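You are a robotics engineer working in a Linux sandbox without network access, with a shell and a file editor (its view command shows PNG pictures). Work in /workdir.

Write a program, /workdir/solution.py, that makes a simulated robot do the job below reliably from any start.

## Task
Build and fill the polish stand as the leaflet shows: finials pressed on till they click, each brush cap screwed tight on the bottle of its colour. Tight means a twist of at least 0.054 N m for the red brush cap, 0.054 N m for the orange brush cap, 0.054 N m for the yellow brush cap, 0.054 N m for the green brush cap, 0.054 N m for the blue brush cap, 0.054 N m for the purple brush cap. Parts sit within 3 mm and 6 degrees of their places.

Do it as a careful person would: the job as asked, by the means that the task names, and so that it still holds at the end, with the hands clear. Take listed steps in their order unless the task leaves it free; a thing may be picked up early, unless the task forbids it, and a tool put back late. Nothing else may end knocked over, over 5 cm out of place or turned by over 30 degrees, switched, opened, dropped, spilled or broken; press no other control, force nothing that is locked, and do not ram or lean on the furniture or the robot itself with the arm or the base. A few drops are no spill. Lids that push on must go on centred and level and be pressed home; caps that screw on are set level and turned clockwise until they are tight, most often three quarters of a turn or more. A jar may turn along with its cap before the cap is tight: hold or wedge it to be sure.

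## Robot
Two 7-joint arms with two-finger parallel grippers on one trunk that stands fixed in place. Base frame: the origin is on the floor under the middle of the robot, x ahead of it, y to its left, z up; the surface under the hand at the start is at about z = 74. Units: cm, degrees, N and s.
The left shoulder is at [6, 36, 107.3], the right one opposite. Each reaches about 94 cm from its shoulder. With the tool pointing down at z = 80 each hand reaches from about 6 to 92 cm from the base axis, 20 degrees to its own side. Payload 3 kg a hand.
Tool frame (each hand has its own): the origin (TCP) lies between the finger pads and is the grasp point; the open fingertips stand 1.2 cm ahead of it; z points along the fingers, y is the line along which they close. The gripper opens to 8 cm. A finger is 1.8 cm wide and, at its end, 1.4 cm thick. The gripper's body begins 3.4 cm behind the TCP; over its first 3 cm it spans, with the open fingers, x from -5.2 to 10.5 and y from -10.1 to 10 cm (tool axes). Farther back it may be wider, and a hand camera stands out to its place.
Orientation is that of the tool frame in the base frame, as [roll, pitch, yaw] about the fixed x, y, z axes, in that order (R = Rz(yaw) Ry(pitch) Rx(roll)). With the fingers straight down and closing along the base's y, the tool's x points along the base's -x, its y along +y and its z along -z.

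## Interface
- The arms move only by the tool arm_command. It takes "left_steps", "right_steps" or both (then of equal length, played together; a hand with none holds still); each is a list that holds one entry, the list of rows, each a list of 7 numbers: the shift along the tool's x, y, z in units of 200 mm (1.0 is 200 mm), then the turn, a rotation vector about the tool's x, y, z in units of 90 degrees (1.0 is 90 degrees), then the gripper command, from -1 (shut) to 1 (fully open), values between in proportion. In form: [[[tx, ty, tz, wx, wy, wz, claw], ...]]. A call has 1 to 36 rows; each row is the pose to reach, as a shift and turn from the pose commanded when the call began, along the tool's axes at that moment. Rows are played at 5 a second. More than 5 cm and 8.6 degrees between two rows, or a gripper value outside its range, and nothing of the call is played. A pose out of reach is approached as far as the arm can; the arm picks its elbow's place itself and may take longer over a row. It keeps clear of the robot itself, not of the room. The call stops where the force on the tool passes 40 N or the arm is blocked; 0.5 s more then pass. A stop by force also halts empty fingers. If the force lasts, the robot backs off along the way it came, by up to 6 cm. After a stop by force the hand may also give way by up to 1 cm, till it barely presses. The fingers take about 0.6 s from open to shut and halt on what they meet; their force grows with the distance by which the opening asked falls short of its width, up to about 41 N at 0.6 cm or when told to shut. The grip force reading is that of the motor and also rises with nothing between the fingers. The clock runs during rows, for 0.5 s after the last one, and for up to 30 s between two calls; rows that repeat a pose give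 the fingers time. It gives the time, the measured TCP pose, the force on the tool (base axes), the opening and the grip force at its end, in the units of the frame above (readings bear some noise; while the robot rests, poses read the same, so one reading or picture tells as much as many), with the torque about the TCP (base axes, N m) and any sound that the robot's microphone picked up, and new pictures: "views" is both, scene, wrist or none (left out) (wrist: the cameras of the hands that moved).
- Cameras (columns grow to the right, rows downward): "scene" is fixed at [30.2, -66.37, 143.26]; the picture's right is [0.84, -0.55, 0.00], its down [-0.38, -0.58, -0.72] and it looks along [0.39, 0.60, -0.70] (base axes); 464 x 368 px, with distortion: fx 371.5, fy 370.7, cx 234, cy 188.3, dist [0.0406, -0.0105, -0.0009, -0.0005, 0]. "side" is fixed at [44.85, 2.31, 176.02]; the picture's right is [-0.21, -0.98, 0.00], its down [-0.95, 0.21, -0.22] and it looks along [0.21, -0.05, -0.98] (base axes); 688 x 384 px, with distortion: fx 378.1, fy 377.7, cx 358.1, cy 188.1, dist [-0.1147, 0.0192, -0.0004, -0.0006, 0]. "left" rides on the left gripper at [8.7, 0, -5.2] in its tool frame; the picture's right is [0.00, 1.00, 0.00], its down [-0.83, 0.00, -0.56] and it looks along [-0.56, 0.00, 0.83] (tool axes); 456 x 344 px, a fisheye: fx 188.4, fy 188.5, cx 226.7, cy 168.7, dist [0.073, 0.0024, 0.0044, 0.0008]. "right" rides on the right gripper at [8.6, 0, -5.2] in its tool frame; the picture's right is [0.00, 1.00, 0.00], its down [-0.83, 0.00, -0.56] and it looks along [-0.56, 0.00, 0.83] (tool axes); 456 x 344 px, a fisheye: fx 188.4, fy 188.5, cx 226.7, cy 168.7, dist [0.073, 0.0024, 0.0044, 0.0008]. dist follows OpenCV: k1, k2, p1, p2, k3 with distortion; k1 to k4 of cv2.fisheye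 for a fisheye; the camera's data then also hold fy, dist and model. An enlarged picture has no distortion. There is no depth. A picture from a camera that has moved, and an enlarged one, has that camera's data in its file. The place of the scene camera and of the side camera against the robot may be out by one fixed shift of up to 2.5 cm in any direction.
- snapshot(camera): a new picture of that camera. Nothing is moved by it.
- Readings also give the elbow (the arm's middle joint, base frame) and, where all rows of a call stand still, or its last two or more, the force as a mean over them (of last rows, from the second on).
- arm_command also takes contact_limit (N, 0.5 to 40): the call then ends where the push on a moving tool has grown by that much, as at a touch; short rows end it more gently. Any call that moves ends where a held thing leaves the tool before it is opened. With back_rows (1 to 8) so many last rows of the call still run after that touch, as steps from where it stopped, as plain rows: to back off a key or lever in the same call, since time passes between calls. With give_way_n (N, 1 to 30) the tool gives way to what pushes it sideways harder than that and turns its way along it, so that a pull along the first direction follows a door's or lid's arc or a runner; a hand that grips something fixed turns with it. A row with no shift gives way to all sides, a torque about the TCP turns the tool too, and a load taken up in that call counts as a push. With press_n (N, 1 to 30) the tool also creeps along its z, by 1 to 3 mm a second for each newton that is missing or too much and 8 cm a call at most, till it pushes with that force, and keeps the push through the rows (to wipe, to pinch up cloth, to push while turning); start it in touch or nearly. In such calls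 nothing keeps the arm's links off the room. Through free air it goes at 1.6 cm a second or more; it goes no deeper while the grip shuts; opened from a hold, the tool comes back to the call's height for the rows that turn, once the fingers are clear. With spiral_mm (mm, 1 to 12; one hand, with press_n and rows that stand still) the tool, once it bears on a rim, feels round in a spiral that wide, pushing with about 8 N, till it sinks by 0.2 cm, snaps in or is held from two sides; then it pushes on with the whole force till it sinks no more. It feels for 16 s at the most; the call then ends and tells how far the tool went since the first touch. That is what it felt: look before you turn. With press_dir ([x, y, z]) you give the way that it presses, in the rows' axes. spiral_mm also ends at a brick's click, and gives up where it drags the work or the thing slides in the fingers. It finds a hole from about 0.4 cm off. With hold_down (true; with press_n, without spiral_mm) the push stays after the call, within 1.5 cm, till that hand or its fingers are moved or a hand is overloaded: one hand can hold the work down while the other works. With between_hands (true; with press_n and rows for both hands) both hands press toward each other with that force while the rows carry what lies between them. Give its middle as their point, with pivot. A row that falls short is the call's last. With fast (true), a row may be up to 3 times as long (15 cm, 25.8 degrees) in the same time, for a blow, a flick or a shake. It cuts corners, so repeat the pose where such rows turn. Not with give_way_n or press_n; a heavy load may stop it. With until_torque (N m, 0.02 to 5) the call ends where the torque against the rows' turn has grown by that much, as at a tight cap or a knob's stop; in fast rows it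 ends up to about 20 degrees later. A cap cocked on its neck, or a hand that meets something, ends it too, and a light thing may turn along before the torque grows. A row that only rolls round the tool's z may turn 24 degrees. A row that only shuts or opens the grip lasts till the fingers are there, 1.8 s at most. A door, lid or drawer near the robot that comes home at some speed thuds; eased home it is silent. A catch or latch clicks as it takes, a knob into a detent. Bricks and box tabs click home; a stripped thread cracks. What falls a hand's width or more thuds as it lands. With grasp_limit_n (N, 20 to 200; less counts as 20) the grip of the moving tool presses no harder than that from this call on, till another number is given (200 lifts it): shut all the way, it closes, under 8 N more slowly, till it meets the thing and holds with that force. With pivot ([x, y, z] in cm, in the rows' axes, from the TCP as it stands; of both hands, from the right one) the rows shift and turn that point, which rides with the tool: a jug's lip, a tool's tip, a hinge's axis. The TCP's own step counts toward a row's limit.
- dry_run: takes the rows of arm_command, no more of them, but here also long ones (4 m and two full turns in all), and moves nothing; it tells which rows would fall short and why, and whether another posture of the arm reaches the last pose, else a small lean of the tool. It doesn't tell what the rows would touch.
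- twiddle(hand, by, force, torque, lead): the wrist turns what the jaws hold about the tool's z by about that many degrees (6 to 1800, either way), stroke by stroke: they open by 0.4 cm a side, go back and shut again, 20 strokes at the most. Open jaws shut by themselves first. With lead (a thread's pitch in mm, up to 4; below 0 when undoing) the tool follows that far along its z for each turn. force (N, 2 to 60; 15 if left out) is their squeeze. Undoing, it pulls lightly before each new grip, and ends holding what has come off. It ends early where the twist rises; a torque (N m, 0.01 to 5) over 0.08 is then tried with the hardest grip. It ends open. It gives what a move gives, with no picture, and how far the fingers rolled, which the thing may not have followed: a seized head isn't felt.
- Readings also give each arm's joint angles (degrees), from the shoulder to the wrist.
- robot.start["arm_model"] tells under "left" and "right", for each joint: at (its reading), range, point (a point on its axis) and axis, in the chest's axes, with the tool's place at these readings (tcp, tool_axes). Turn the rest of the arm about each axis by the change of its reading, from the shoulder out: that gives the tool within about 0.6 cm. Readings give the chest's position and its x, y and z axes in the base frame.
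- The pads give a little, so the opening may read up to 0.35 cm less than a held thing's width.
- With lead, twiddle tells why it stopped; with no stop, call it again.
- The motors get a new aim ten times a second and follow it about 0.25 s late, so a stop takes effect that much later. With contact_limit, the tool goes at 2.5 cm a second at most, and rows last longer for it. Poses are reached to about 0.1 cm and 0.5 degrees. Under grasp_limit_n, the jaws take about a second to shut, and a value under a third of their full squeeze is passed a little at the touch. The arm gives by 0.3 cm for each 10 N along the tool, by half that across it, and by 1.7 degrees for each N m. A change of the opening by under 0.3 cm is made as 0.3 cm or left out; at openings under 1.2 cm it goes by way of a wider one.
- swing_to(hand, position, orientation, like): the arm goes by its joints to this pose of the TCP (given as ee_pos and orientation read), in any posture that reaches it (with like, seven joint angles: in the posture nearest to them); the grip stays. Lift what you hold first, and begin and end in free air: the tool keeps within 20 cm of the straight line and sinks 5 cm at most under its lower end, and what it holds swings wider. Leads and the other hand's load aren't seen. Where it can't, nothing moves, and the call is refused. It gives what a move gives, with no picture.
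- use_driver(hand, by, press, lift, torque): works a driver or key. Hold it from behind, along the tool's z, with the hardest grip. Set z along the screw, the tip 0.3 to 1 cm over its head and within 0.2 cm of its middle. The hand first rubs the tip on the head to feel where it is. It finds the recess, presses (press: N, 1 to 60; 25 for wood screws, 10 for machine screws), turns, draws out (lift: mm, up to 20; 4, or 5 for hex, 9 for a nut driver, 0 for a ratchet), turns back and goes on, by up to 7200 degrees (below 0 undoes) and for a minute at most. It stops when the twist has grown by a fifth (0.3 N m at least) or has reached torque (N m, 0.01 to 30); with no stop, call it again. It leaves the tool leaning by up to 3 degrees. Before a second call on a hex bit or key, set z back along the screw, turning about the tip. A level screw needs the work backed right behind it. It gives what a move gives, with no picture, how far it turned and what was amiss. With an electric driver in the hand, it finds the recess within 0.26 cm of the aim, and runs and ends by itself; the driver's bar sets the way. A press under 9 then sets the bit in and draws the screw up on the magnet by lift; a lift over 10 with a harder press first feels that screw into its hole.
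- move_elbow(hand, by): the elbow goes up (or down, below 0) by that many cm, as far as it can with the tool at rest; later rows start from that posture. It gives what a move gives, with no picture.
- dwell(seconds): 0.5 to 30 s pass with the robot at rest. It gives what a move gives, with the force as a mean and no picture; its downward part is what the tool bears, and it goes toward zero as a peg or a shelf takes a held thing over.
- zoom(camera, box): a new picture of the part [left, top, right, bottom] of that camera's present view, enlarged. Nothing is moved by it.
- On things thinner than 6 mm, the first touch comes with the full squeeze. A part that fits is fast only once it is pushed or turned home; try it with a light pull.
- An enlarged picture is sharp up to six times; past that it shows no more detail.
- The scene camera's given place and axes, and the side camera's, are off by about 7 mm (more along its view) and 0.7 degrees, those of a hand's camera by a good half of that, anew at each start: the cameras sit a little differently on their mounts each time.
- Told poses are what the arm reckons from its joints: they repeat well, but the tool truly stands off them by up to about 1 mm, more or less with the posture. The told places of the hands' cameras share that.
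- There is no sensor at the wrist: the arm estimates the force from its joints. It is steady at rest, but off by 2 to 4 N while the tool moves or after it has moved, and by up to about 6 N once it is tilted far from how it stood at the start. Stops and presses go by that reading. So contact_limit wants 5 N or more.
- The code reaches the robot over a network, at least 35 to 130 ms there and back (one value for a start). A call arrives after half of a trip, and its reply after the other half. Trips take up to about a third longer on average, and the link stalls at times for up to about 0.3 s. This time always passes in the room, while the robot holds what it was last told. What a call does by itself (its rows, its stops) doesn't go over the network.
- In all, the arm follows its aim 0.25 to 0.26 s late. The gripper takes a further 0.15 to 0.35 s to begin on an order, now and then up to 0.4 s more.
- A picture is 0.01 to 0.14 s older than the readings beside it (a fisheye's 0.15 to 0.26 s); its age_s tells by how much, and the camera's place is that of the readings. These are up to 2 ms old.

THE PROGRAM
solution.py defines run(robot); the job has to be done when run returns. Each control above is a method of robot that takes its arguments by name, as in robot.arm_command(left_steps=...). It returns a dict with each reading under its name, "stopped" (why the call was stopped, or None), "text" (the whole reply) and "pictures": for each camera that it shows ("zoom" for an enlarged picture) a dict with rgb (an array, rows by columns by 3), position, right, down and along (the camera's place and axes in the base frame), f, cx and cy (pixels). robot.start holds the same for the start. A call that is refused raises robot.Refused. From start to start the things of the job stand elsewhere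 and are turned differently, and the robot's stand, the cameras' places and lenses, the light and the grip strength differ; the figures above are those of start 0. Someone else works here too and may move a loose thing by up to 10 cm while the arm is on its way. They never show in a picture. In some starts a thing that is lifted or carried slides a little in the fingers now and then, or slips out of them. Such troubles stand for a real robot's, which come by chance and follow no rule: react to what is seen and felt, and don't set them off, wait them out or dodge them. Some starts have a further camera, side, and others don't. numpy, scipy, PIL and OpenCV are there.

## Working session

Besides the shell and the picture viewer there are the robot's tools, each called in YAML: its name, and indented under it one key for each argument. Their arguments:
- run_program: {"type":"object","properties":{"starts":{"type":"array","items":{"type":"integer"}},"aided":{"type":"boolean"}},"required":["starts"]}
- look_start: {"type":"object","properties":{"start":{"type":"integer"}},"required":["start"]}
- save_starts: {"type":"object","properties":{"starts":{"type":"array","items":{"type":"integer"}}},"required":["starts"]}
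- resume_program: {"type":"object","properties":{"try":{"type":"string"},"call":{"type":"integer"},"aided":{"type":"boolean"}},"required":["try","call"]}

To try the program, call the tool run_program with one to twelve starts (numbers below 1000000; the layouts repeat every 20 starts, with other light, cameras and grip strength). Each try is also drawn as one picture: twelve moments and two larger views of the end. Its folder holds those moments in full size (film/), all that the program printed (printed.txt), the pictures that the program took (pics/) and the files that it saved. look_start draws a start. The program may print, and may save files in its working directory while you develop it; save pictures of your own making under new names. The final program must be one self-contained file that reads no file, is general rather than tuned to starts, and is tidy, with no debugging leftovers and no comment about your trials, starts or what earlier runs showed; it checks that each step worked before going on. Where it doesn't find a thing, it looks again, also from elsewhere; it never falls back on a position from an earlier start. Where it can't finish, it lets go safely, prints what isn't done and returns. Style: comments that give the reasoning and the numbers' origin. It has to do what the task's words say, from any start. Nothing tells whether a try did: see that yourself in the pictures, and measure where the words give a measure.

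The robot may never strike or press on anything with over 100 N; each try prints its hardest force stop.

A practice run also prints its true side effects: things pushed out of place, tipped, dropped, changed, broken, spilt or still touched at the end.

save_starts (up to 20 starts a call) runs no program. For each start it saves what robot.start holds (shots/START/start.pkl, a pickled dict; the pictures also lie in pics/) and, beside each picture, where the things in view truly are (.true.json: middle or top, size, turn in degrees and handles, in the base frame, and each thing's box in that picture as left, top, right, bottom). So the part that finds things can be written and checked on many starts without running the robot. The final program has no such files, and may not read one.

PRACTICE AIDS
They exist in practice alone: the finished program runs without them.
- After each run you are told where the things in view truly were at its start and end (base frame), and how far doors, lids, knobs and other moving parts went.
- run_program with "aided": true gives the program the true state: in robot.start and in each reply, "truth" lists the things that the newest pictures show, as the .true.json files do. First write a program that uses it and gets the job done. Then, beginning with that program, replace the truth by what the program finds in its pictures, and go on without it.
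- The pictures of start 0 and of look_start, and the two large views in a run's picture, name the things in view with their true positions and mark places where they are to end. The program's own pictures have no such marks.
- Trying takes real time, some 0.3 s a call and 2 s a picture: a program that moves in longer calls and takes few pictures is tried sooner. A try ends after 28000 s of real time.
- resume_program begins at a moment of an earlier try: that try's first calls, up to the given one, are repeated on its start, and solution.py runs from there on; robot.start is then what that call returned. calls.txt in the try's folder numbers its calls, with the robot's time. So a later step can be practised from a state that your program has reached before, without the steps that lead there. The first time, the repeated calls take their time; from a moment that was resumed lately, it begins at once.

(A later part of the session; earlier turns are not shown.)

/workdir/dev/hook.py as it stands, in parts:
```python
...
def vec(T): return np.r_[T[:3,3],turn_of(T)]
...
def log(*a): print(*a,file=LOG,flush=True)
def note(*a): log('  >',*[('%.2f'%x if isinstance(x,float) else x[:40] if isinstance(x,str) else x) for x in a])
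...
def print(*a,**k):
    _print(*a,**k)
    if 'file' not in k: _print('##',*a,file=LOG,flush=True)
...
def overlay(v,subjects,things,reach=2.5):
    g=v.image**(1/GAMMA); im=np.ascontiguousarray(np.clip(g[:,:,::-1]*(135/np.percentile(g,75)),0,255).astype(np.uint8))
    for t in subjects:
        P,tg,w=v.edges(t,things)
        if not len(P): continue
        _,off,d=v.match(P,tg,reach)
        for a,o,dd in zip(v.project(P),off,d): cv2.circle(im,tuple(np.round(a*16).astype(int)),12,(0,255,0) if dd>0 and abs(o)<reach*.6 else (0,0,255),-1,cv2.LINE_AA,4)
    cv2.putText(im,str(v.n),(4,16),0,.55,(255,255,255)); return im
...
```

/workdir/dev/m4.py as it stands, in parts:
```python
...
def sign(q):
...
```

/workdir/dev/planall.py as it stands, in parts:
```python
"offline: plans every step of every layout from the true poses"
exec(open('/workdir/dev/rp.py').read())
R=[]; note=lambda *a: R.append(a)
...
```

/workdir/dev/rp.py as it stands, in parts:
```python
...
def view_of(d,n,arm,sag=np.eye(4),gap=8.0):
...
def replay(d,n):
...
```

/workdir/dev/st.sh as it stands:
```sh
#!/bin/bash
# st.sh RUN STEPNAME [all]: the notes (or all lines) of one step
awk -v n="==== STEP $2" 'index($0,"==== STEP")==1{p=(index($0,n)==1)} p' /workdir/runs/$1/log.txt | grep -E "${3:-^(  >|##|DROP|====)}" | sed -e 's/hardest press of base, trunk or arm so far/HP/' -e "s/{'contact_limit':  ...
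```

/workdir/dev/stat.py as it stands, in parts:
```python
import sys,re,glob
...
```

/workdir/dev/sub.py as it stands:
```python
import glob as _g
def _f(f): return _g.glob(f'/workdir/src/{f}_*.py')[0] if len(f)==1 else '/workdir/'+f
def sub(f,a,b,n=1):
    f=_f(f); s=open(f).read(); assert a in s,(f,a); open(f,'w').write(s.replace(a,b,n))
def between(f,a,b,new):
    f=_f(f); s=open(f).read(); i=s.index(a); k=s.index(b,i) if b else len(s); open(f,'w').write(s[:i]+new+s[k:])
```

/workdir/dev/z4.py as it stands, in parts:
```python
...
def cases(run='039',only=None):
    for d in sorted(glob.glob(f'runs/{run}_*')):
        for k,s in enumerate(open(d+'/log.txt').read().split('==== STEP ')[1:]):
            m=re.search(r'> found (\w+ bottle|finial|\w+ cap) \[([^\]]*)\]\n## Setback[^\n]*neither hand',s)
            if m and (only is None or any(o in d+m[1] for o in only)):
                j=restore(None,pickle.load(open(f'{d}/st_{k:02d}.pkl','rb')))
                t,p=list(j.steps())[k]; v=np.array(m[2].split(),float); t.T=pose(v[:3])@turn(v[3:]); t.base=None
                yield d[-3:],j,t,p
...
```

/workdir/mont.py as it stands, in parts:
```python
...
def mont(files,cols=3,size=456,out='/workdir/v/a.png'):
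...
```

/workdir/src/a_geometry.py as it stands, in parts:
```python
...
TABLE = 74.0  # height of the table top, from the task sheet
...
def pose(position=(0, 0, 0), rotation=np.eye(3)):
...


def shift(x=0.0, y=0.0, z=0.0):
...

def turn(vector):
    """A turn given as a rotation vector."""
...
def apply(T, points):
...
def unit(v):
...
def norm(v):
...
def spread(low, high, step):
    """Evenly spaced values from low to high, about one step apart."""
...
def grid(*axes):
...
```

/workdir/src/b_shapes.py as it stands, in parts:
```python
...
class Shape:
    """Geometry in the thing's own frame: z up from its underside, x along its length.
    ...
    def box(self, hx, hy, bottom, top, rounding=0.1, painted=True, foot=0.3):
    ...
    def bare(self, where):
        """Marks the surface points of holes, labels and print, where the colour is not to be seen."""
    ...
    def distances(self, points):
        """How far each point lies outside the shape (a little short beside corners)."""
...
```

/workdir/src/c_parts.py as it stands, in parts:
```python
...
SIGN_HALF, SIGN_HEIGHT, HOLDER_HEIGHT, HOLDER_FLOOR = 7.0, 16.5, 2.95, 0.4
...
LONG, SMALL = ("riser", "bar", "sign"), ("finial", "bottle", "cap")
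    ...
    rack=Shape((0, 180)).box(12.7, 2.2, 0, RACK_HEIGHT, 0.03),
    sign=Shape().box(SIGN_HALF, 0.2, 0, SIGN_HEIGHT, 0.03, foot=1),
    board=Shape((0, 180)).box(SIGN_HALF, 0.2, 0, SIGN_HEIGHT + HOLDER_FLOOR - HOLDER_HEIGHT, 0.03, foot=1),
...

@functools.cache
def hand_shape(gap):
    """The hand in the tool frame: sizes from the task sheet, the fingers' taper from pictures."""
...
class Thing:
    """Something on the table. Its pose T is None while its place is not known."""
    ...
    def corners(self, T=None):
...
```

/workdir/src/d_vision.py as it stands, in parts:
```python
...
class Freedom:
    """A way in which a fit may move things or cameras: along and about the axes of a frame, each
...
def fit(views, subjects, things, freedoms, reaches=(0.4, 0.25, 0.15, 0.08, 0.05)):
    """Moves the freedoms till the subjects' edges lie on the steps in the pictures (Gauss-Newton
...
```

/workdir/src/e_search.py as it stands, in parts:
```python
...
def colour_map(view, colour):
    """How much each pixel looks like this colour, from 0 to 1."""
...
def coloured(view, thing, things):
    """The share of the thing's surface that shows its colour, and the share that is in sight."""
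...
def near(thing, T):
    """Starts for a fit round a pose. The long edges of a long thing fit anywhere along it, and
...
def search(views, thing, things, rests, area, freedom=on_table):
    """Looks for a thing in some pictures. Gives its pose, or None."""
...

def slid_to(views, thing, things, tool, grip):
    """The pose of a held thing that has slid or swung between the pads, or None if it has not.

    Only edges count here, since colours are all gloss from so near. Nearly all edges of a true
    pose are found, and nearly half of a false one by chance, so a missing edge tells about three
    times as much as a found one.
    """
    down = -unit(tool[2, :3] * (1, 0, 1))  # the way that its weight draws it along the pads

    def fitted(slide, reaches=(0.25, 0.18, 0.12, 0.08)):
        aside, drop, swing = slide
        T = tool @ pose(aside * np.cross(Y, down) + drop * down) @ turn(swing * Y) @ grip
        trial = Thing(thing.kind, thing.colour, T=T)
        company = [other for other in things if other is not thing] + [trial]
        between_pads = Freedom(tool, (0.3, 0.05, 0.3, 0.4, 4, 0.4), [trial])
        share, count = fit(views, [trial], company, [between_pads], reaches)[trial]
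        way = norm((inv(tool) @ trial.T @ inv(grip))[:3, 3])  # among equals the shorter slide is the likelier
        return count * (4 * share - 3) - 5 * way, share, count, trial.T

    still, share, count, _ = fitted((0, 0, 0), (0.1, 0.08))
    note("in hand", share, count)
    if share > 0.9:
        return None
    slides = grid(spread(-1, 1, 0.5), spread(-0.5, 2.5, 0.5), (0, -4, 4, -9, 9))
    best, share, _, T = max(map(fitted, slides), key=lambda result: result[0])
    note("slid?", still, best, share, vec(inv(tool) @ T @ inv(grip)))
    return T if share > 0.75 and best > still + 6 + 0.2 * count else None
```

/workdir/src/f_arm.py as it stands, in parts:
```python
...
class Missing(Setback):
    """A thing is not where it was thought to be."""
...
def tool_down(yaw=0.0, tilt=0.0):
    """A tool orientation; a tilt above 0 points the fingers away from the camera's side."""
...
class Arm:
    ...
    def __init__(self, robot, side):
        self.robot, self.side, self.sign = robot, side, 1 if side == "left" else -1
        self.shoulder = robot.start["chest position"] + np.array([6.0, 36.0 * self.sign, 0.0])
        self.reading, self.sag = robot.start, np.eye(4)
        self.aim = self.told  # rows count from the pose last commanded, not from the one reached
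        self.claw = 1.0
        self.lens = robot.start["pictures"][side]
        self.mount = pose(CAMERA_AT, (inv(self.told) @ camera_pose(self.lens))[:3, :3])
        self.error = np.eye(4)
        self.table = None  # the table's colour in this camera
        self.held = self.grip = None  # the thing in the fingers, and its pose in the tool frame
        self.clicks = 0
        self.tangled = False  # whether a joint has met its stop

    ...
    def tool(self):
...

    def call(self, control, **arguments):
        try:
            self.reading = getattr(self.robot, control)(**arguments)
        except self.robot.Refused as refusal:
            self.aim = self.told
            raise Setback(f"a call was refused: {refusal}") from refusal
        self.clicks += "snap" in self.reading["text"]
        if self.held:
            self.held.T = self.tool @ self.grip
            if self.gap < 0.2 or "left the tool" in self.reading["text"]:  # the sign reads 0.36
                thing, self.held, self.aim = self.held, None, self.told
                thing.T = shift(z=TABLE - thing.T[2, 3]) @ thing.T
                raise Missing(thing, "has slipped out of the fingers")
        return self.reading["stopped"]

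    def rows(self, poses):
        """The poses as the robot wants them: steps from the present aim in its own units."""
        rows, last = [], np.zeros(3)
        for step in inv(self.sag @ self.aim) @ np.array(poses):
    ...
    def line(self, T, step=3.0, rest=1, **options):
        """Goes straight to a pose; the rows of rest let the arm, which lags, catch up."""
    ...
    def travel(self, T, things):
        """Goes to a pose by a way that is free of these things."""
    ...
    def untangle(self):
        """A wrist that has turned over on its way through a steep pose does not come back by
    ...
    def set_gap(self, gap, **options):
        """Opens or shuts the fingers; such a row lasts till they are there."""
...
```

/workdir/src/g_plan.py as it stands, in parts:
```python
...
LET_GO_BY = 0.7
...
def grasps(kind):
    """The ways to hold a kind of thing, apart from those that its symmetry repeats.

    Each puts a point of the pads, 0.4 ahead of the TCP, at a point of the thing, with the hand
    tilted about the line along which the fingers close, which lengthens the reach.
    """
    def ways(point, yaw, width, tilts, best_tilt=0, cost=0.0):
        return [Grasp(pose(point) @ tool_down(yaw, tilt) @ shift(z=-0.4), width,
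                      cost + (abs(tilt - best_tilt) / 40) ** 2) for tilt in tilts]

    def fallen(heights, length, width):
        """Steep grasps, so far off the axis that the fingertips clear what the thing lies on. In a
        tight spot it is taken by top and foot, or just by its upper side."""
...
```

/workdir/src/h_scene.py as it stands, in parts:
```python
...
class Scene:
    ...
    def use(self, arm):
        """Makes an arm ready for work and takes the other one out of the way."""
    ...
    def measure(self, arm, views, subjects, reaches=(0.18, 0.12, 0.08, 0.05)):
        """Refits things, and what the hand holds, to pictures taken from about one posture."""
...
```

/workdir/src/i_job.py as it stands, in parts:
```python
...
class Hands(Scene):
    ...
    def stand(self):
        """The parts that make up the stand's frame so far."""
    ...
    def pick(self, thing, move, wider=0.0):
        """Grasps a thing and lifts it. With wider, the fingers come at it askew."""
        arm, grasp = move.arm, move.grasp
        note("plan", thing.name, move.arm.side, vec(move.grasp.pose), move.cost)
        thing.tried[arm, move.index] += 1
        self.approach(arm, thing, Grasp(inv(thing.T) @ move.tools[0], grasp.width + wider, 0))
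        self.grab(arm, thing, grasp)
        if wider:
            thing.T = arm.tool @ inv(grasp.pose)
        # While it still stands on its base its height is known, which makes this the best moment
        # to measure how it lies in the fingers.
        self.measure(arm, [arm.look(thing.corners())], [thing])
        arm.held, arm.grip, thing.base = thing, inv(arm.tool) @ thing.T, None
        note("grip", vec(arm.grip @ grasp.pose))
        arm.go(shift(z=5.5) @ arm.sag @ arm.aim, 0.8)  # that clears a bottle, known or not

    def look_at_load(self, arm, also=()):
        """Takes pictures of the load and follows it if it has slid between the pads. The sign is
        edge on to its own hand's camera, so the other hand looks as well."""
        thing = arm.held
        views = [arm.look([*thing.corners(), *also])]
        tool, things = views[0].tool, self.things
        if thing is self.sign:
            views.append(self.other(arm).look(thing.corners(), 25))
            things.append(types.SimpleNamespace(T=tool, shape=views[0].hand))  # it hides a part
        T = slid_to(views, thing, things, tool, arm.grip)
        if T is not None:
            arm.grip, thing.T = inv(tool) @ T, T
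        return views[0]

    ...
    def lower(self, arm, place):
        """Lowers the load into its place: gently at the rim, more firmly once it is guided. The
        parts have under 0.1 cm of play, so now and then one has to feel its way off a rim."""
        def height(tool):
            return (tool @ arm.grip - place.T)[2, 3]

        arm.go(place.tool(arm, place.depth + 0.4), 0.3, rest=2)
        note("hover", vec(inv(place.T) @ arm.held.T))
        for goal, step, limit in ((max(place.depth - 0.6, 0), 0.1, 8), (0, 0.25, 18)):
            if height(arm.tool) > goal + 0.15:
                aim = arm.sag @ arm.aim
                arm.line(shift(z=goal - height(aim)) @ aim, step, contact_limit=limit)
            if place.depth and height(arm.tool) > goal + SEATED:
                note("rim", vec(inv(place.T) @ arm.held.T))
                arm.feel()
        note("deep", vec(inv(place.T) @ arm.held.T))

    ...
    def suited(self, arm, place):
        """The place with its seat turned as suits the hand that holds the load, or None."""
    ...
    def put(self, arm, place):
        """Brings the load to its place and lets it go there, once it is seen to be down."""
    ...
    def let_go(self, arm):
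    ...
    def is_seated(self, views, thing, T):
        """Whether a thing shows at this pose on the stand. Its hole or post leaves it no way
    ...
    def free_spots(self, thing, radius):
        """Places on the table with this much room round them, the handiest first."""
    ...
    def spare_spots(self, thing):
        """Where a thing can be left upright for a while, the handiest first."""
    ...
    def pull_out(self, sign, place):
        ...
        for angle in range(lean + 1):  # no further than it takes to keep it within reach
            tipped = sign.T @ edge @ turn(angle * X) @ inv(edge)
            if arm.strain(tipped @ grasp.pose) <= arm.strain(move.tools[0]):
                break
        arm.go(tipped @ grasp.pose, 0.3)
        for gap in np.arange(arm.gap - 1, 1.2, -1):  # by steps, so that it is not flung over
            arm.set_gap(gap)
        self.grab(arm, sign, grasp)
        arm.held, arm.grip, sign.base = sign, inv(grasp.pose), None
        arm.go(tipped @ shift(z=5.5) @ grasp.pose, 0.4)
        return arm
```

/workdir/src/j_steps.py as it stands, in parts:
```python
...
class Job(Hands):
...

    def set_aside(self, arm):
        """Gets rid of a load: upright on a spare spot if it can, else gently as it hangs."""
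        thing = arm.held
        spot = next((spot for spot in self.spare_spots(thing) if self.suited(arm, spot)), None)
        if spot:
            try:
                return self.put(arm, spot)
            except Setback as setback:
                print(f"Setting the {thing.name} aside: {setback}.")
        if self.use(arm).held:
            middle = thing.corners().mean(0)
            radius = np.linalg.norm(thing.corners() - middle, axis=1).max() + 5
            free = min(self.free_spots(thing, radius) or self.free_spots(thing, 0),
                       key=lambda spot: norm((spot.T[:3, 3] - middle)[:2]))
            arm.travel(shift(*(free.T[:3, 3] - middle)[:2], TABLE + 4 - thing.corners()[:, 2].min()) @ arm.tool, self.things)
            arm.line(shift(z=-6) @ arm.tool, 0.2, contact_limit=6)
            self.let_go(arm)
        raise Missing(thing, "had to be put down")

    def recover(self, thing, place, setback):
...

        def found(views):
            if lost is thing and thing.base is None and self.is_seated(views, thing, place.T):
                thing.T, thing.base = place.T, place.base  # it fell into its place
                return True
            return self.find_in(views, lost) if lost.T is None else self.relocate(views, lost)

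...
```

```bash
cd /workdir && python3 dev/stat.py 037 | cut -c1-260; grep -h -B3 -A1 "spiral_mm" runs/041_*/log.txt | grep -E "hover|rim|spiral|deep" | sed -e "s/{'press_n.*'spiral_mm': 3}//" -e 's/  */ /g' | cut -c1-330 | head -70
```

```text
037_start112 green cap n=2 mis=[0.62, 0.11]  | purple cap n=2 mis=[0.60, 0.01]  | blue cap n=2 mis=[0.53, 0.05] 
037_start113 orange cap n=5 mis=[0.62, 0.64, 0.64, 0.66, 0.07]  | red cap n=1 mis=[0.02] [0.97:0.16] | yellow cap n=4 mis=[0.65, 0.65, 0.63, 0.03] 
037_start114 purple bottle n=1 mis=[0.06] [0.14:-0.26] | red bottle n=1 mis=[0.16] [0.70:-0.02] | red cap n=2 mis=[0.61, 0.02]  | blue cap n=1 mis=[0.02] [0.98:-0.18] | sign n=1 mis=[0.28] 
037_start115 purple bottle n=1 mis=[0.01] [0.16:0.2] | orange bottle n=1 mis=[0.01] [0.19:0.35] | red cap n=4 mis=[0.60, 0.61, 0.64, 0.03]  | sign n=1 mis=[0.27] 
037_start116 red bottle n=1 mis=[0.02] [0.69:-0.] | red cap n=2 mis=[0.61, 0.03]  | green cap n=2 mis=[0.57, 0.03]  | blue cap n=4 mis=[0.62, 0.66, 0.65, 0.03] 
037_start117 blue bottle n=0 mis=[] [0.16:-0.51, 0.17:-0.02, 0.18:-0.35, 0.17:-0.34, 0.15:-0.32]
037_start118 riser n=1 mis=[0.10] [0.00:0., 0.00:0., 0.24:0.29, 0.20:0.36, 0.17:0.37] | orange cap n=6 mis=[0.68, 0.66, 0.67, 0.58, 0.03]  | red cap n=2 mis=[0.61, 0.01] 
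037_start119 well bar n=1 mis=[0.04] [0.00:0.] | green bottle n=5 mis=[0.52, 0.22]  | blue cap n=13 mis=[0.54, 0.53, 0.52, 0.52, 0.54, 0.54, 0.09, 0.51, 0.53, 0.55, 0.51, 0.54, 0.06] [0.93:-0.21] | sign n=3 mis=[0.15] 
037_start120 red bottle n=1 mis=[0.04] [0.16:-0.33] | red cap n=2 mis=[0.59, 0.01] 
037_start122 finial n=2 mis=[0.69, 0.09]  | yellow cap n=2 mis=[0.67, 0.05]  | purple cap n=2 mis=[0.57, 0.02]  | sign n=1 mis=[0.06] [0.56:-0.15, 0.51:0.01, 0.52:0.32, 0.67:0.39]
037_start128 riser n=1 mis=[0.14] [0.19:-0.01, 0.17:0.16] | finial n=2 mis=[0.67, 0.06]  | red bottle n=1 mis=[0.05] [0.22:-0.17] | yellow cap n=2 mis=[0.58, 0.02] 
037_start130 
 > rim [ 0.08 -0.04 0.58 -0.07 -0.13 -0.21]
374 801 l 2 [62.94, 1.22, 86.5] [178.7, 1.0, 91.7] F [-0.5, 0.8, 1.8] g 1.68 21.7 the left tool went since the first touch: [-0.26, 0.1, -0.56] | stopped in row 2 (left hand): it sank and bears again, or is held from two sides; the commanded pose is now the measured one
 > deep [-0.11 -0.09 0.05 -0.37 -1.8 0. ]
 > rim [ 0.12 0.01 0.62 -0.28 -0.1 -0.07]
452 1083 l 2 [63.84, -17.15, 86.97] [-179.9, 15.1, 102.3] F [2.4, -1.3, 8.5] g 1.66 39.1 the left tool went since the first touch: [-0.29, -0.07, 0.04]
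 > deep [-0.07 -0.21 0.67 0. -0.24 1.21]
 > rim [ 0.1 0. 0.62 0.13 -0.12 -0.25]
460 1112 l 2 [63.77, -17.05, 86.93] [-180.0, 16.3, 99.6] F [0.9, -2.5, 8.9] g 1.66 39.0 the left tool went since the first touch: [-0.21, 0.13, 0.02]
 > deep [-0.13 -0.05 0.64 -0.24 -0.75 -1.39]
 > rim [ 0.13 -0.04 0.62 -0.21 -0.36 0.14]
468 1142 l 2 [63.95, -16.83, 86.33] [-179.4, 16.0, 102.5] F [-0.6, 0.5, 0.7] g 1.66 38.9 the left tool went since the first touch: [-0.07, 0.25, -0.58]
 > deep [-0.08 0.14 0.05 -0.14 -0.01 0.99]
 > hover [ 0.05 0.09 2.04 -0.02 -0.28 -0.41]
 > rim [ 0.02 0.13 1.66 -0.01 0.22 -0.21]
73 166 r 2 [63.16, -16.85, 77.64] [-178.9, 0.4, 177.2] F [0.6, -1.2, 0.8] g 3.24 24.1 the right tool went since the first touch: [-0.13, 0.01, -1.69] | stopped in row 2 (right hand): it sank and bears again, or is held from two sides; the commanded pose is now the measured one
 > deep [ 0.05 0.04 0.04 0.48 -1.18 0.09]
 > rim [ 0.18 0. 0.55 -0.04 -0.31 -0.07]
317 585 l 2 [63.09, -19.93, 83.59] [179.6, -29.8, 11.2] F [2.4, 2.2, 9.9] g 1.68 24.5 the left tool went since the first touch: [0.14, -0.05, -0.02]
 > deep [ 0.32 0.06 0.55 0.17 -0.52 -0.87]
 > rim [ 0.02 -0.07 0.61 -0.48 -0.22 0.13]
483 1174 l 2 [68.79, -19.74, 86.31] [179.9, 24.7, 130.4] F [-1.1, -1.7, 9.8] g 1.68 24.5 the left tool went since the first touch: [-0.05, 0.14, -0.07]
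 > deep [-0.09 0.13 -0.06 -0.1 0.11 -1.51]
 > rim [ 0.06 -0.07 0.62 0.21 -0.13 -0.28]
340 707 l 2 [56.77, -23.38, 82.89] [179.8, 15.1, 102.4] F [-0.7, -0.7, 1.2] g 1.67 25.7 the left tool went since the first touch: [0.1, 0.1, -0.59] | stopped in row 2 (left hand): it sank and bears again, or is held from two sides; the commanded pose is now the measured one
 > deep [ 0.12 -0. 0.02 -0.59 -0.14 -0.38]
 > rim [ 0.07 -0.04 0.64 -0.15 -0.44 -0.14]
434 1054 l 2 [63.1, -17.4, 86.96] [179.9, 15.5, 103.2] F [-1.9, -3.3, 8.8] g 1.67 25.3 the left tool went since the first touch: [0.01, 0.11, -0.02]
 > deep [ 0.05 0.06 0.6 -0.47 -0.29 0.28]
 > rim [ 0.14 0. 0.6 0.02 -0.45 -0.12]
316 623 l 2 [61.58, -10.22, 83.03] [-179.8, 0.4, 97.2] F [-0.1, -0.3, 0.3] g 1.64 43.2 the left tool went since the first touch: [-0.05, 0.36, -0.57] | stopped in row 2 (left hand): it sank and bears again, or is held from two sides; the commanded pose is now the measured one
 > deep [-0.06 0.28 0.04 -0.39 -0.34 -0.12]
 > rim [ 0.08 -0.02 0.49 0. -0.34 0.38]
379 859 r 2 [67.52, -11.35, 86.98] [-179.4, 14.9, -96.3] F [0.9, -2.5, 9.3] g 1.68 43.3 the right tool went since the first touch: [-0.14, 0.26, 0.03]
 > deep [ 0.14 0.24 0.53 -0.42 -0.2 0.43]
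 > rim [ 0.11 -0.03 0.5 0.3 0.28 -0.04]
387 880 r 2 [67.59, -11.3, 86.41] [-179.9, 14.8, -97.0] F [1.1, -0.7, 0.8] g 1.68 42.7 the right tool went since the first touch: [-0.05, 0.27, -0.57] | stopped in row 2 (right hand): it sank and bears again, or is held from two sides; the commanded pose is now the measured one
 > deep [ 0.2 0.17 -0.06 -0.12 0.29 -0.12]
 > rim [ 0.09 -0.07 0.55 -0.07 -0.19 0.35]
418 1003 r 2 [66.05, -23.71, 86.93] [-179.4, 25.0, -127.6] F [2.4, 0.3, 7.9] g 1.68 42.8 the right tool went since the first touch: [-0.11, -0.2, 0.02]
 > deep [-0.03 -0.25 0.58 -0.01 -0.26 -0.65]
 > rim [ 0.06 -0.07 0.55 0.18 -0.21 -0.1 ]
426 1033 r 2 [65.95, -23.76, 86.91] [-179.3, 25.4, -127.2] F [3.8, 0.6, 7.0] g 1.68 43.3 the right tool went since the first touch: [-0.11, -0.19, 0.02]
 > deep [-0.03 -0.21 0.58 0.34 -0.62 -0.18]
 > rim [ 0.1 0.04 0.6 -0.15 -0.16 0.31]
461 1025 r 2 [69.95, -13.27, 86.88] [-179.7, 25.0, -119.3] F [-3.0, -0.9, 10.6] g 1.67 38.9 the right tool went since the first touch: [0.18, 0.14, -0.01]
 > deep [0.3 0.16 0.58 0.1 0.1 0.98]
 > rim [ 0.03 0.05 0.59 -0.01 -0.17 -0.02]
469 1055 r 2 [70.06, -13.19, 86.89] [-179.5, 26.1, -119.3] F [-4.0, -3.6, 6.8] g 1.67 39.8 the right tool went since the first touch: [0.21, 0.18, 0.01]
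 > deep [ 0.29 0.2 0.61 0.11 -0.04 1.07]
 > rim [ 0.06 -0.05 0.57 -0.24 0.05 -0.49]
477 1085 r 2 [69.89, -13.21, 86.87] [-179.2, 27.4, -120.0] F [-3.5, -3.4, 10.3] g 1.67 38.6 the right tool went since the first touch: [0.0, 0.21, 0.01]
 > deep [ 0.13 0.16 0.59 -0.18 0.11 0.05]
 > rim [ 0.2 -0.12 0.63 -0.01 -0.21 0.14]
456 927 l 2 [61.7, -11.51, 83.07] [179.6, 0.3, 96.7] F [0.5, -0.8, 2.5] g 1.65 37.6 the left tool went since the first touch: [-0.1, 0.22, -0.6] | stops so far: 1, the hardest at 42 N | stopped in row 2 (left hand): it sank and bears again, or is held from two sides; the commanded pose is now the measured one
 > deep [ 0.09 0.06 0.02 -0.25 -0.48 0.54]
 > rim [ 0.04 -0.12 0.59 -0.03 -0.3 -0.19]
486 1033 l 2 [62.65, -23.44, 83.11] [179.8, 25.4, 111.4] F [0.8, -0.4, 2.2] g 1.65 37.8 the left tool went since the first touch: [-0.26, 0.08, -0.57] | stops so far: 1, the hardest at 42 N | stopped in row 2 (left hand): it sank and bears again, or is held from two sides; the commanded pose is now the measured one
 > deep [-0.2 -0.06 -0. -0.66 -0.65 -0.21]
 > rim [ 0.11 0.02 0.6 -0.29 -0.25 0.33]
403 929 r 2 [68.39, -24.4, 86.73] [-179.8, 31.6, -128.0] F [0.5, -1.5, 1.5] g 1.63 42.1 the right tool went since the first touch: [-0.3, 0.05, -0.56] | stopped in row 2 (right hand): it sank and bears again, or is held from two sides; the commanded pose is now the measured one
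 > deep [-0.15 0.14 0.03 0.09 -0.86 0.12]
 > rim [-0.01 -0.06 0.64 0.2 -0.22 -0.06]
320 597 l 2 [57.31, -24.44, 83.05] [-179.8, 14.9, 99.3] F [-1.2, -0.3, 1.9] g 1.67 34.8 the left tool went since the first touch: [0.18, 0.17, -0.58] | stopped in row 2 (left hand): it sank and bears again, or is held from two sides; the commanded pose is now the measured one
 > deep [ 0.14 0.12 0.05 -0.26 0.36 -0.04]
 > rim [ 0.09 0.01 0.6 0.15 -0.02 0.05]
354 730 r 2 [62.09, -35.43, 83.48] [-179.7, 35.2, -142.0] F [-3.4, -3.7, 7.0] g 1.68 34.9 the right tool went since the first touch: [0.05, 0.17, 0.03]
 > deep [ 0.09 0.17 0.63 -0.36 -0.1 -0.78]
 > rim [ 0.02 0.02 0.6 0.01 -0.29 0.12]
363 762 r 2 [61.93, -35.25, 83.49] [-179.8, 35.7, -156.7] F [-1.2, -1.6, 8.3] g 1.68 34.8 the right tool went since the first touch: [-0.1, 0.19, 0.02]
 > deep [-0.17 0.11 0.62 -0.16 -0.19 -0.28]
```

```bash
cd /workdir && cat > /tmp/e2.py <<'EOF'
exec(open('/workdir/dev/sub.py').read())
between('e','def slid_to(',None,'''def slid_to(views, thing, things, tool, grip, first):
    """The pose of a held thing that has slid or swung between the pads, or None if it still lies
    at grip. The search starts from first, its pose when grasped, so a false find can be undone.

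    Only edges count here, since colours are all gloss from so near. Nearly all edges of a true
    pose are found, and nearly half of a false one by chance, so a missing edge tells about three
    times as much as a found one.
    """
    def fitted(start, reaches=(0.25, 0.18, 0.12, 0.08)):
        trial = Thing(thing.kind, thing.colour, T=tool @ start)
        company = [other for other in things if other is not thing] + [trial]
        between_pads = Freedom(tool, (0.3, 0.05, 0.3, 0.4, 4, 0.4), [trial])
        share, count = fit(views, [trial], company, [between_pads], reaches)[trial]
        way = norm((inv(tool) @ trial.T @ inv(first))[:3, 3])  # among equals the shorter slide is the likelier
        return count * (4 * share - 3) - 5 * way, share, count, trial.T

    still, share, count, _ = fitted(grip, (0.1, 0.08))
    note("in hand", share, count)
    if share > 0.9:
        return None
    down = -unit(tool[2, :3] * (1, 0, 1))  # the way that its weight draws it along the pads
    swings = spread(-9, 9, 1.5 if thing.kind in LONG else 4.5)  # half a step is within reach at its far end
    starts = [pose(aside * np.cross(Y, down) + drop * down) @ turn(swing * Y) @ first
              for aside, drop, swing in grid(spread(-1, 1, 0.5), spread(-0.5, 2.5, 0.5), swings)]
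    gripped = [start for start in starts if thing.shape.distances(apply(inv(start), PADS[None])) < 0.5]
    best, share, _, T = max(map(fitted, [grip] + gripped), key=lambda result: result[0])
    note("slid?", still, best, share, vec(inv(tool) @ T @ inv(grip)))
    return T if best > max(0, still + 6 + 0.2 * count) else None
''')
sub('c','''@functools.cache
def hand_shape''','''PADS = 0.4 * Z  # the middle of the pads in the tool frame


@functools.cache
def hand_shape''')
sub('g','''    Each puts a point of the pads, 0.4 ahead of the TCP, at a point of the thing, with the hand
    tilted about the line along which the fingers close, which lengthens the reach.''','''    Each puts the middle of the pads at a point of the thing, with the hand tilted about the line
    along which the fingers close, which lengthens the reach.''')
sub('g','tool_down(yaw, tilt) @ shift(z=-0.4), width','tool_down(yaw, tilt) @ pose(-PADS), width')
sub('f','''        self.held = self.grip = None  # the thing in the fingers, and its pose in the tool frame
''','''        self.held = self.grip = None  # the thing in the fingers, and its pose in the tool frame
        self.first_grip = self.first_gap = None  # as they were when it was grasped
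''')
sub('f','''                raise Missing(thing, "has slipped out of the fingers")
''','''                raise Missing(thing, "has slipped out of the fingers")
            if abs(self.gap - self.first_gap) > 0.6:  # a bottle that hangs by its neck is 2 cm lower
                self.hold(self.held, inv(self.tool) @ shift(z=-2) @ self.held.T)
                self.aim = self.told
                raise Missing(self.held, "has lost its hold in the fingers")
''')
sub('f','''    def call(self, control''','''    def hold(self, thing, grip):
        self.held, self.grip, thing.base = thing, grip, None
        self.first_grip, self.first_gap = grip, self.gap

    def call(self, control''')
sub('i','arm.held, arm.grip, thing.base = thing, inv(arm.tool) @ thing.T, None','arm.hold(thing, inv(arm.tool) @ thing.T)')
sub('i','arm.held, arm.grip, sign.base = sign, inv(grasp.pose), None','arm.hold(sign, inv(grasp.pose))')
sub('i','slid_to(views, thing, things, tool, arm.grip)','slid_to(views, thing, things, tool, arm.grip, arm.first_grip)')
sub('i','''place.depth + 0.4), 0.3, rest=2)''','''place.depth + 0.4), 0.3, rest=2, contact_limit=12)''')
between('j','    def set_aside(','        def found(views)','''    def put_down(self, arm):
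        """Lowers a load, just as it hangs, onto the nearest free part of the table."""
        thing = self.use(arm).held
        middle = thing.corners().mean(0)
        radius = np.linalg.norm(thing.corners() - middle, axis=1).max() + 5
        free = min(self.free_spots(thing, radius) or self.free_spots(thing, 0),
                   key=lambda spot: norm((spot.T[:3, 3] - middle)[:2]))
        over = shift(*(free.T[:3, 3] - middle)[:2], TABLE + 4 - thing.corners()[:, 2].min())
        arm.travel(over @ arm.tool, self.things)
        arm.line(shift(z=-7) @ arm.tool, 0.2, contact_limit=6)
        self.let_go(arm)

    def set_aside(self, arm):
        """Gets rid of a load, upright on a spare spot if it can."""
        spot = next((spot for spot in self.spare_spots(arm.held) if self.suited(arm, spot)), None)
        if spot:
            with contextlib.suppress(Setback):
                self.put(arm, spot)
        if arm.held:
            self.put_down(arm)

    def recover(self, thing, place, setback):
        """Gets the hands clear after a setback and finds out how things stand now."""
        missing = setback.thing if isinstance(setback, Missing) else None
        for arm in self.arms:
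            if arm.tool[2, 3] < TABLE + 24:
                if not arm.held:
                    arm.set_gap(arm.gap + LET_GO_BY)
                arm.line(shift(z=4) @ arm.tool, 0.6, rest=3, contact_limit=15)
            arm.untangle()
            if arm.held and arm.held is missing:
                self.put_down(arm)
            elif arm.held and not missing:
                if arm.held is self.sign:
                    return  # it stands nowhere but in a slot, so it is best kept in the hand
                self.set_aside(arm)
        lost = missing or thing

''')
sub('c','''    sign=Shape().box(SIGN_HALF, 0.2, 0, SIGN_HEIGHT, 0.03, foot=1),''','''    sign=Shape().box(SIGN_HALF, 0.2, 0, SIGN_HEIGHT, 0.03, foot=1).bare(lambda x, y, z: z > 10.5),  # its print''')
EOF
python3 /tmp/e2.py && cat > /tmp/v2.py <<'EOF'
exec(open('/workdir/dev/rp.py').read())
import re
R=[]; note=lambda *a: R.append(a)
for d in sorted(glob.glob('runs/041_*'))+sorted(glob.glob('runs/037_*')):
    s=open(d+'/log.txt').read().split('==== STEP ')[-1]
    m=re.search(r'measure \[(\d+)\][^\n]*\n  > seated sign ([\d.]+)',s)
    if not m: continue
    j,arm,views,subj=replay(d,int(m[1])); j.measure(arm,views,subj,(0.3,0.2,0.12,0.08))
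    ok=j.is_seated(views,j.sign,j.sign.T)
    tr=Thing('sign','black',T=j.sign.T); co=[t for t in j.things if t is not j.sign]+[tr]
    print(d[-12:],m[2],ok,round(R[-1][2],2),R[-1][3],'colour',np.round(coloured(views[0],tr,co),2),m[1])
EOF
python3 /tmp/v2.py
```

```text
041_start160 0.77 True 0.85 [-0.05  0.02  0.02 -0.85  0.04 -0.12] colour [0.84 0.42] 119
041_start161 0.79 True 0.88 [ 0.01  0.02 -0.02 -0.23  0.11  0.18] colour [0.92 0.4 ] 129
041_start162 0.45 False 0.5 [-0.01 -0.   -0.05 -0.01 -0.17 -0.05] colour [0.62 0.42] 136
041_start163 0.79 True 0.9 [ 0.03  0.01 -0.03 -0.2   0.08  0.23] colour [0.95 0.4 ] 121
041_start164 0.78 True 0.87 [-0.03  0.02 -0.01 -0.66  0.08 -0.15] colour [0.88 0.45] 126
041_start165 0.77 True 0.88 [ 0.07 -0.03 -0.01  0.46  0.09  0.2 ] colour [0.96 0.42] 148
041_start166 0.76 True 0.85 [-0.03  0.01 -0.03 -0.18 -0.09 -0.25] colour [0.84 0.41] 150
041_start168 0.77 True 0.87 [ 0.04 -0.03 -0.02  0.55  0.13  0.06] colour [0.86 0.44] 134
041_start169 0.80 True 0.86 [ 0.03  0.01 -0.02 -0.18  0.1   0.17] colour [0.88 0.41] 119
041_start170 0.68 True 0.7 [-0.04 -0.01 -0.01 -0.06 -0.08  0.13] colour [0.65 0.45] 122
037_start112 0.82 True 0.91 [ 0.05 -0.01  0.03  0.   -0.03  0.17] colour [0.95 0.44] 142
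037_start113 0.79 True 0.88 [-0.03 -0.01 -0.   -0.06  0.01  0.12] colour [0.94 0.42] 154
037_start114 0.78 True 0.84 [ 0.11 -0.02  0.08 -0.57  0.06  0.28] colour [0.86 0.43] 140
037_start115 0.76 True 0.86 [-0.    0.01 -0.01 -0.09 -0.08  0.04] colour [0.88 0.42] 149
037_start116 0.77 True 0.86 [-0.02  0.04  0.   -0.82 -0.08 -0.3 ] colour [0.76 0.41] 148
037_start118 0.75 True 0.88 [-0.03  0.   -0.03 -0.12 -0.08 -0.04] colour [0.89 0.43] 157
037_start119 0.79 True 0.84 [-0.02  0.03  0.   -0.69  0.08 -0.02] colour [0.76 0.45] 190
037_start120 0.78 True 0.87 [ 0.01  0.02 -0.02 -0.13 -0.05  0.04] colour [0.9  0.42] 140
037_start122 0.75 True 0.82 [-0.04  0.03 -0.   -0.88 -0.07 -0.33] colour [0.82 0.41] 142
037_start128 0.80 True 0.91 [ 0.04  0.   -0.01 -0.12  0.16  0.14] colour [0.98 0.41] 149
037_start130 0.78 True 0.88 [-0.03 -0.03 -0.06  0.77 -0.2   0.06] colour [0.93 0.44] 134
```

```bash
cd /workdir && cat > /tmp/v3.py <<'EOF'
exec(open('/workdir/dev/rp.py').read())
note=lambda *a:0
ims=[]
for d,n in (('runs/041_start162',136),('runs/041_start170',122)):
    j,arm,views,subj=replay(d,n); j.measure(arm,views,subj,(0.3,0.2,0.12,0.08))
    v=views[0]; ims.append(overlay(v,[j.sign],j.things)); ims.append(cv2.cvtColor((colour_map(v,'black')*255).astype(np.uint8),cv2.COLOR_GRAY2BGR))
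mont(ims,2,560)
EOF
python3 /tmp/v3.py
```

```text
(no output)
```

View /workdir/v/a.png

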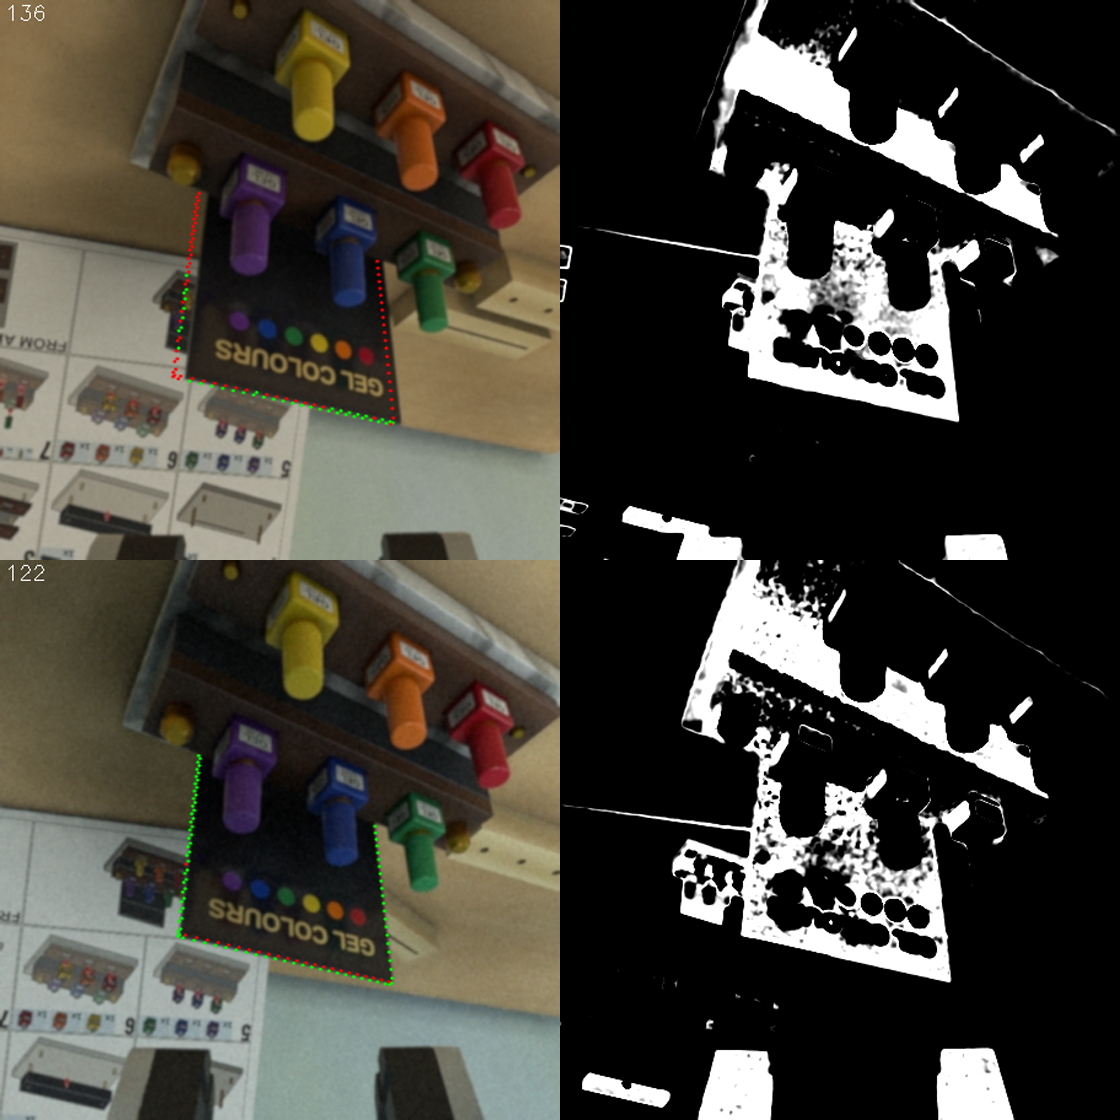

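```bash
cd /workdir && W=260 dev/st.sh 041_start162 sign . | tail -32; cat > /tmp/v3.py <<'EOF'
exec(open('/workdir/dev/rp.py').read())
note=lambda *a:0
ims=[]
d='runs/041_start162'
j,arm,views,subj=replay(d,136); j.measure(arm,views,subj,(0.3,0.2,0.12,0.08))
v=views[0]; ims.append(overlay(v,j.things,j.things))
for n in (137,138): ims.append(overlay(view_of(d,n,j.right),[j.sign]+j.stand(),j.things))
ims.append(cv2.imread(d+'/film.png')[-420:,:520])
mont(ims,2,560)
EOF
python3 /tmp/v3.py
```

```text
 measure [131, 132] sag [-0.15 0.13 -0.11] slab 0.81/58 [ 0.02 0. -0.01] riser 0.99/27 [ 0.02 0. -0.04] well bar 0.71/14 [ 0.05 -0.03 0.01] well bar 0.56/100 [ 0.02 -0.01 -0.03]
540 1334 l 7 [74.34, -13.39, 92.19] [-179.9, 66.6, 88.2] F [-0.3, -0.7, -0.9] g 0.38 24.0 
541 1338 l 13 c8 [74.36, -13.39, 90.78] [-179.9, 67.0, 88.0] F [-0.3, -1.0, 1.2] g 0.38 24.0 
 > peck 0 [ 0.01 -0.1 -0.01 -0.25 -0.2 -0.1 ] None
542 1340 l 9 [74.45, -11.99, 90.77] [-179.9, 67.0, 88.1] F [-1.1, -1.7, 0.0] g 0.38 23.9 
543 1341 l 4 [74.43, -12.53, 90.84] [-179.7, 64.8, 88.2] F [-0.3, 0.9, -0.5] g 0.38 24.1 
544 1343 l 4 [74.37, -13.03, 90.85] [179.7, 63.1, 87.8] F [0.7, 1.0, -0.8] g 0.38 23.7 
545 1344 l 4 [74.34, -13.63, 90.87] [179.7, 60.8, 88.0] F [0.6, 0.7, 0.2] g 0.38 23.7 
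546 1345 l 4 [74.3, -14.12, 90.81] [179.4, 58.9, 87.7] F [1.6, 0.8, 0.3] g 0.38 23.4 
547 1347 l 3 [74.3, -14.49, 90.78] [179.6, 57.5, 87.6] F [0.8, 0.4, -0.2] g 0.38 24.2 
 > level [-0.68 -0.05 0.45 -0.05 2.3 -0.09]
548 1349 l 8 c10 [74.44, -14.22, 90.44] [-180.0, 58.2, 88.1] F [-0.5, 3.7, 7.4] g 0.38 23.9 
 > down [-0.76 0.03 0.19 -0.26 1.6 0.07]
 > in hand 0.79 120.20
 > slid? 18.36 33.87 0.82 [ 0. -0.01 -0.06 0.82 -1.04 0.05]
 > misfit 0.38
551 1354 l 2 [74.53, -14.23, 90.42] [-179.9, 58.2, 88.3] F [0.7, -1.2, 0.1] g 1.08 0.1 
552 1356 l 8 [74.34, -14.46, 94.96] [179.8, 57.7, 88.0] F [0.8, 0.5, -1.3] g 1.08 0.1 
553 1361 l 20 [56.87, 61.97, 104.83] [-179.8, 0.0, 179.9] F [0.0, -1.1, 1.0] g 1.08 0.1 
554 1362 l 3 [56.9, 61.92, 104.86] [-179.9, 0.0, 179.9] F [0.0, -1.1, 1.2] g 1.08 0.0 
555 dry_run every row is in reach
556 1364 r 4 [58.6, -28.97, 102.04] [-179.9, 24.9, -152.7] F [0.6, -0.3, 1.0] g 3.48 0.0 
 measure [136] sag [-0.03 0.02 0.06] slab 0.61/57 [-0.05 0.08 -0.24] riser 0.71/32 [-0. 0.05 -0.17] well bar 0.31/69 [-0.04 0.14 -0.26] well bar 0.55/80 [-0.05 -0.03 -0.22]
 > seated sign 0.45 [-0.01 -0. -0.05 -0.01 -0.17 -0.05]
## Setback at the sign: the sign does not sit in its place.
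558 1366 r 11 [66.97, -20.83, 102.21] [-179.9, -10.1, -179.8] F [-0.8, -1.1, -1.4] g 3.48 0.0 
560 1370 r 14 [72.93, -25.51, 102.76] [179.8, -15.0, -105.1] F [-2.2, -0.9, -1.5] g 3.48 0.1 
 > seated sign 0.68 [-0.01 -0.07 0.04 0.06 0.19 0.27]
 > found sign [ 74.1 -21. 74.6 0. 0. -92.71]
## The stand is built and filled.
562 1371 r 4 [72.97, -25.42, 107.01] [179.9, -15.0, -105.1] F [-0.4, -0.3, -2.5] g 3.48 0.1 
563 1372 l 3 [56.92, 62.03, 106.87] [-179.9, 0.1, 179.9] F [0.3, -0.7, -0.3] g 1.08 0.1 
```

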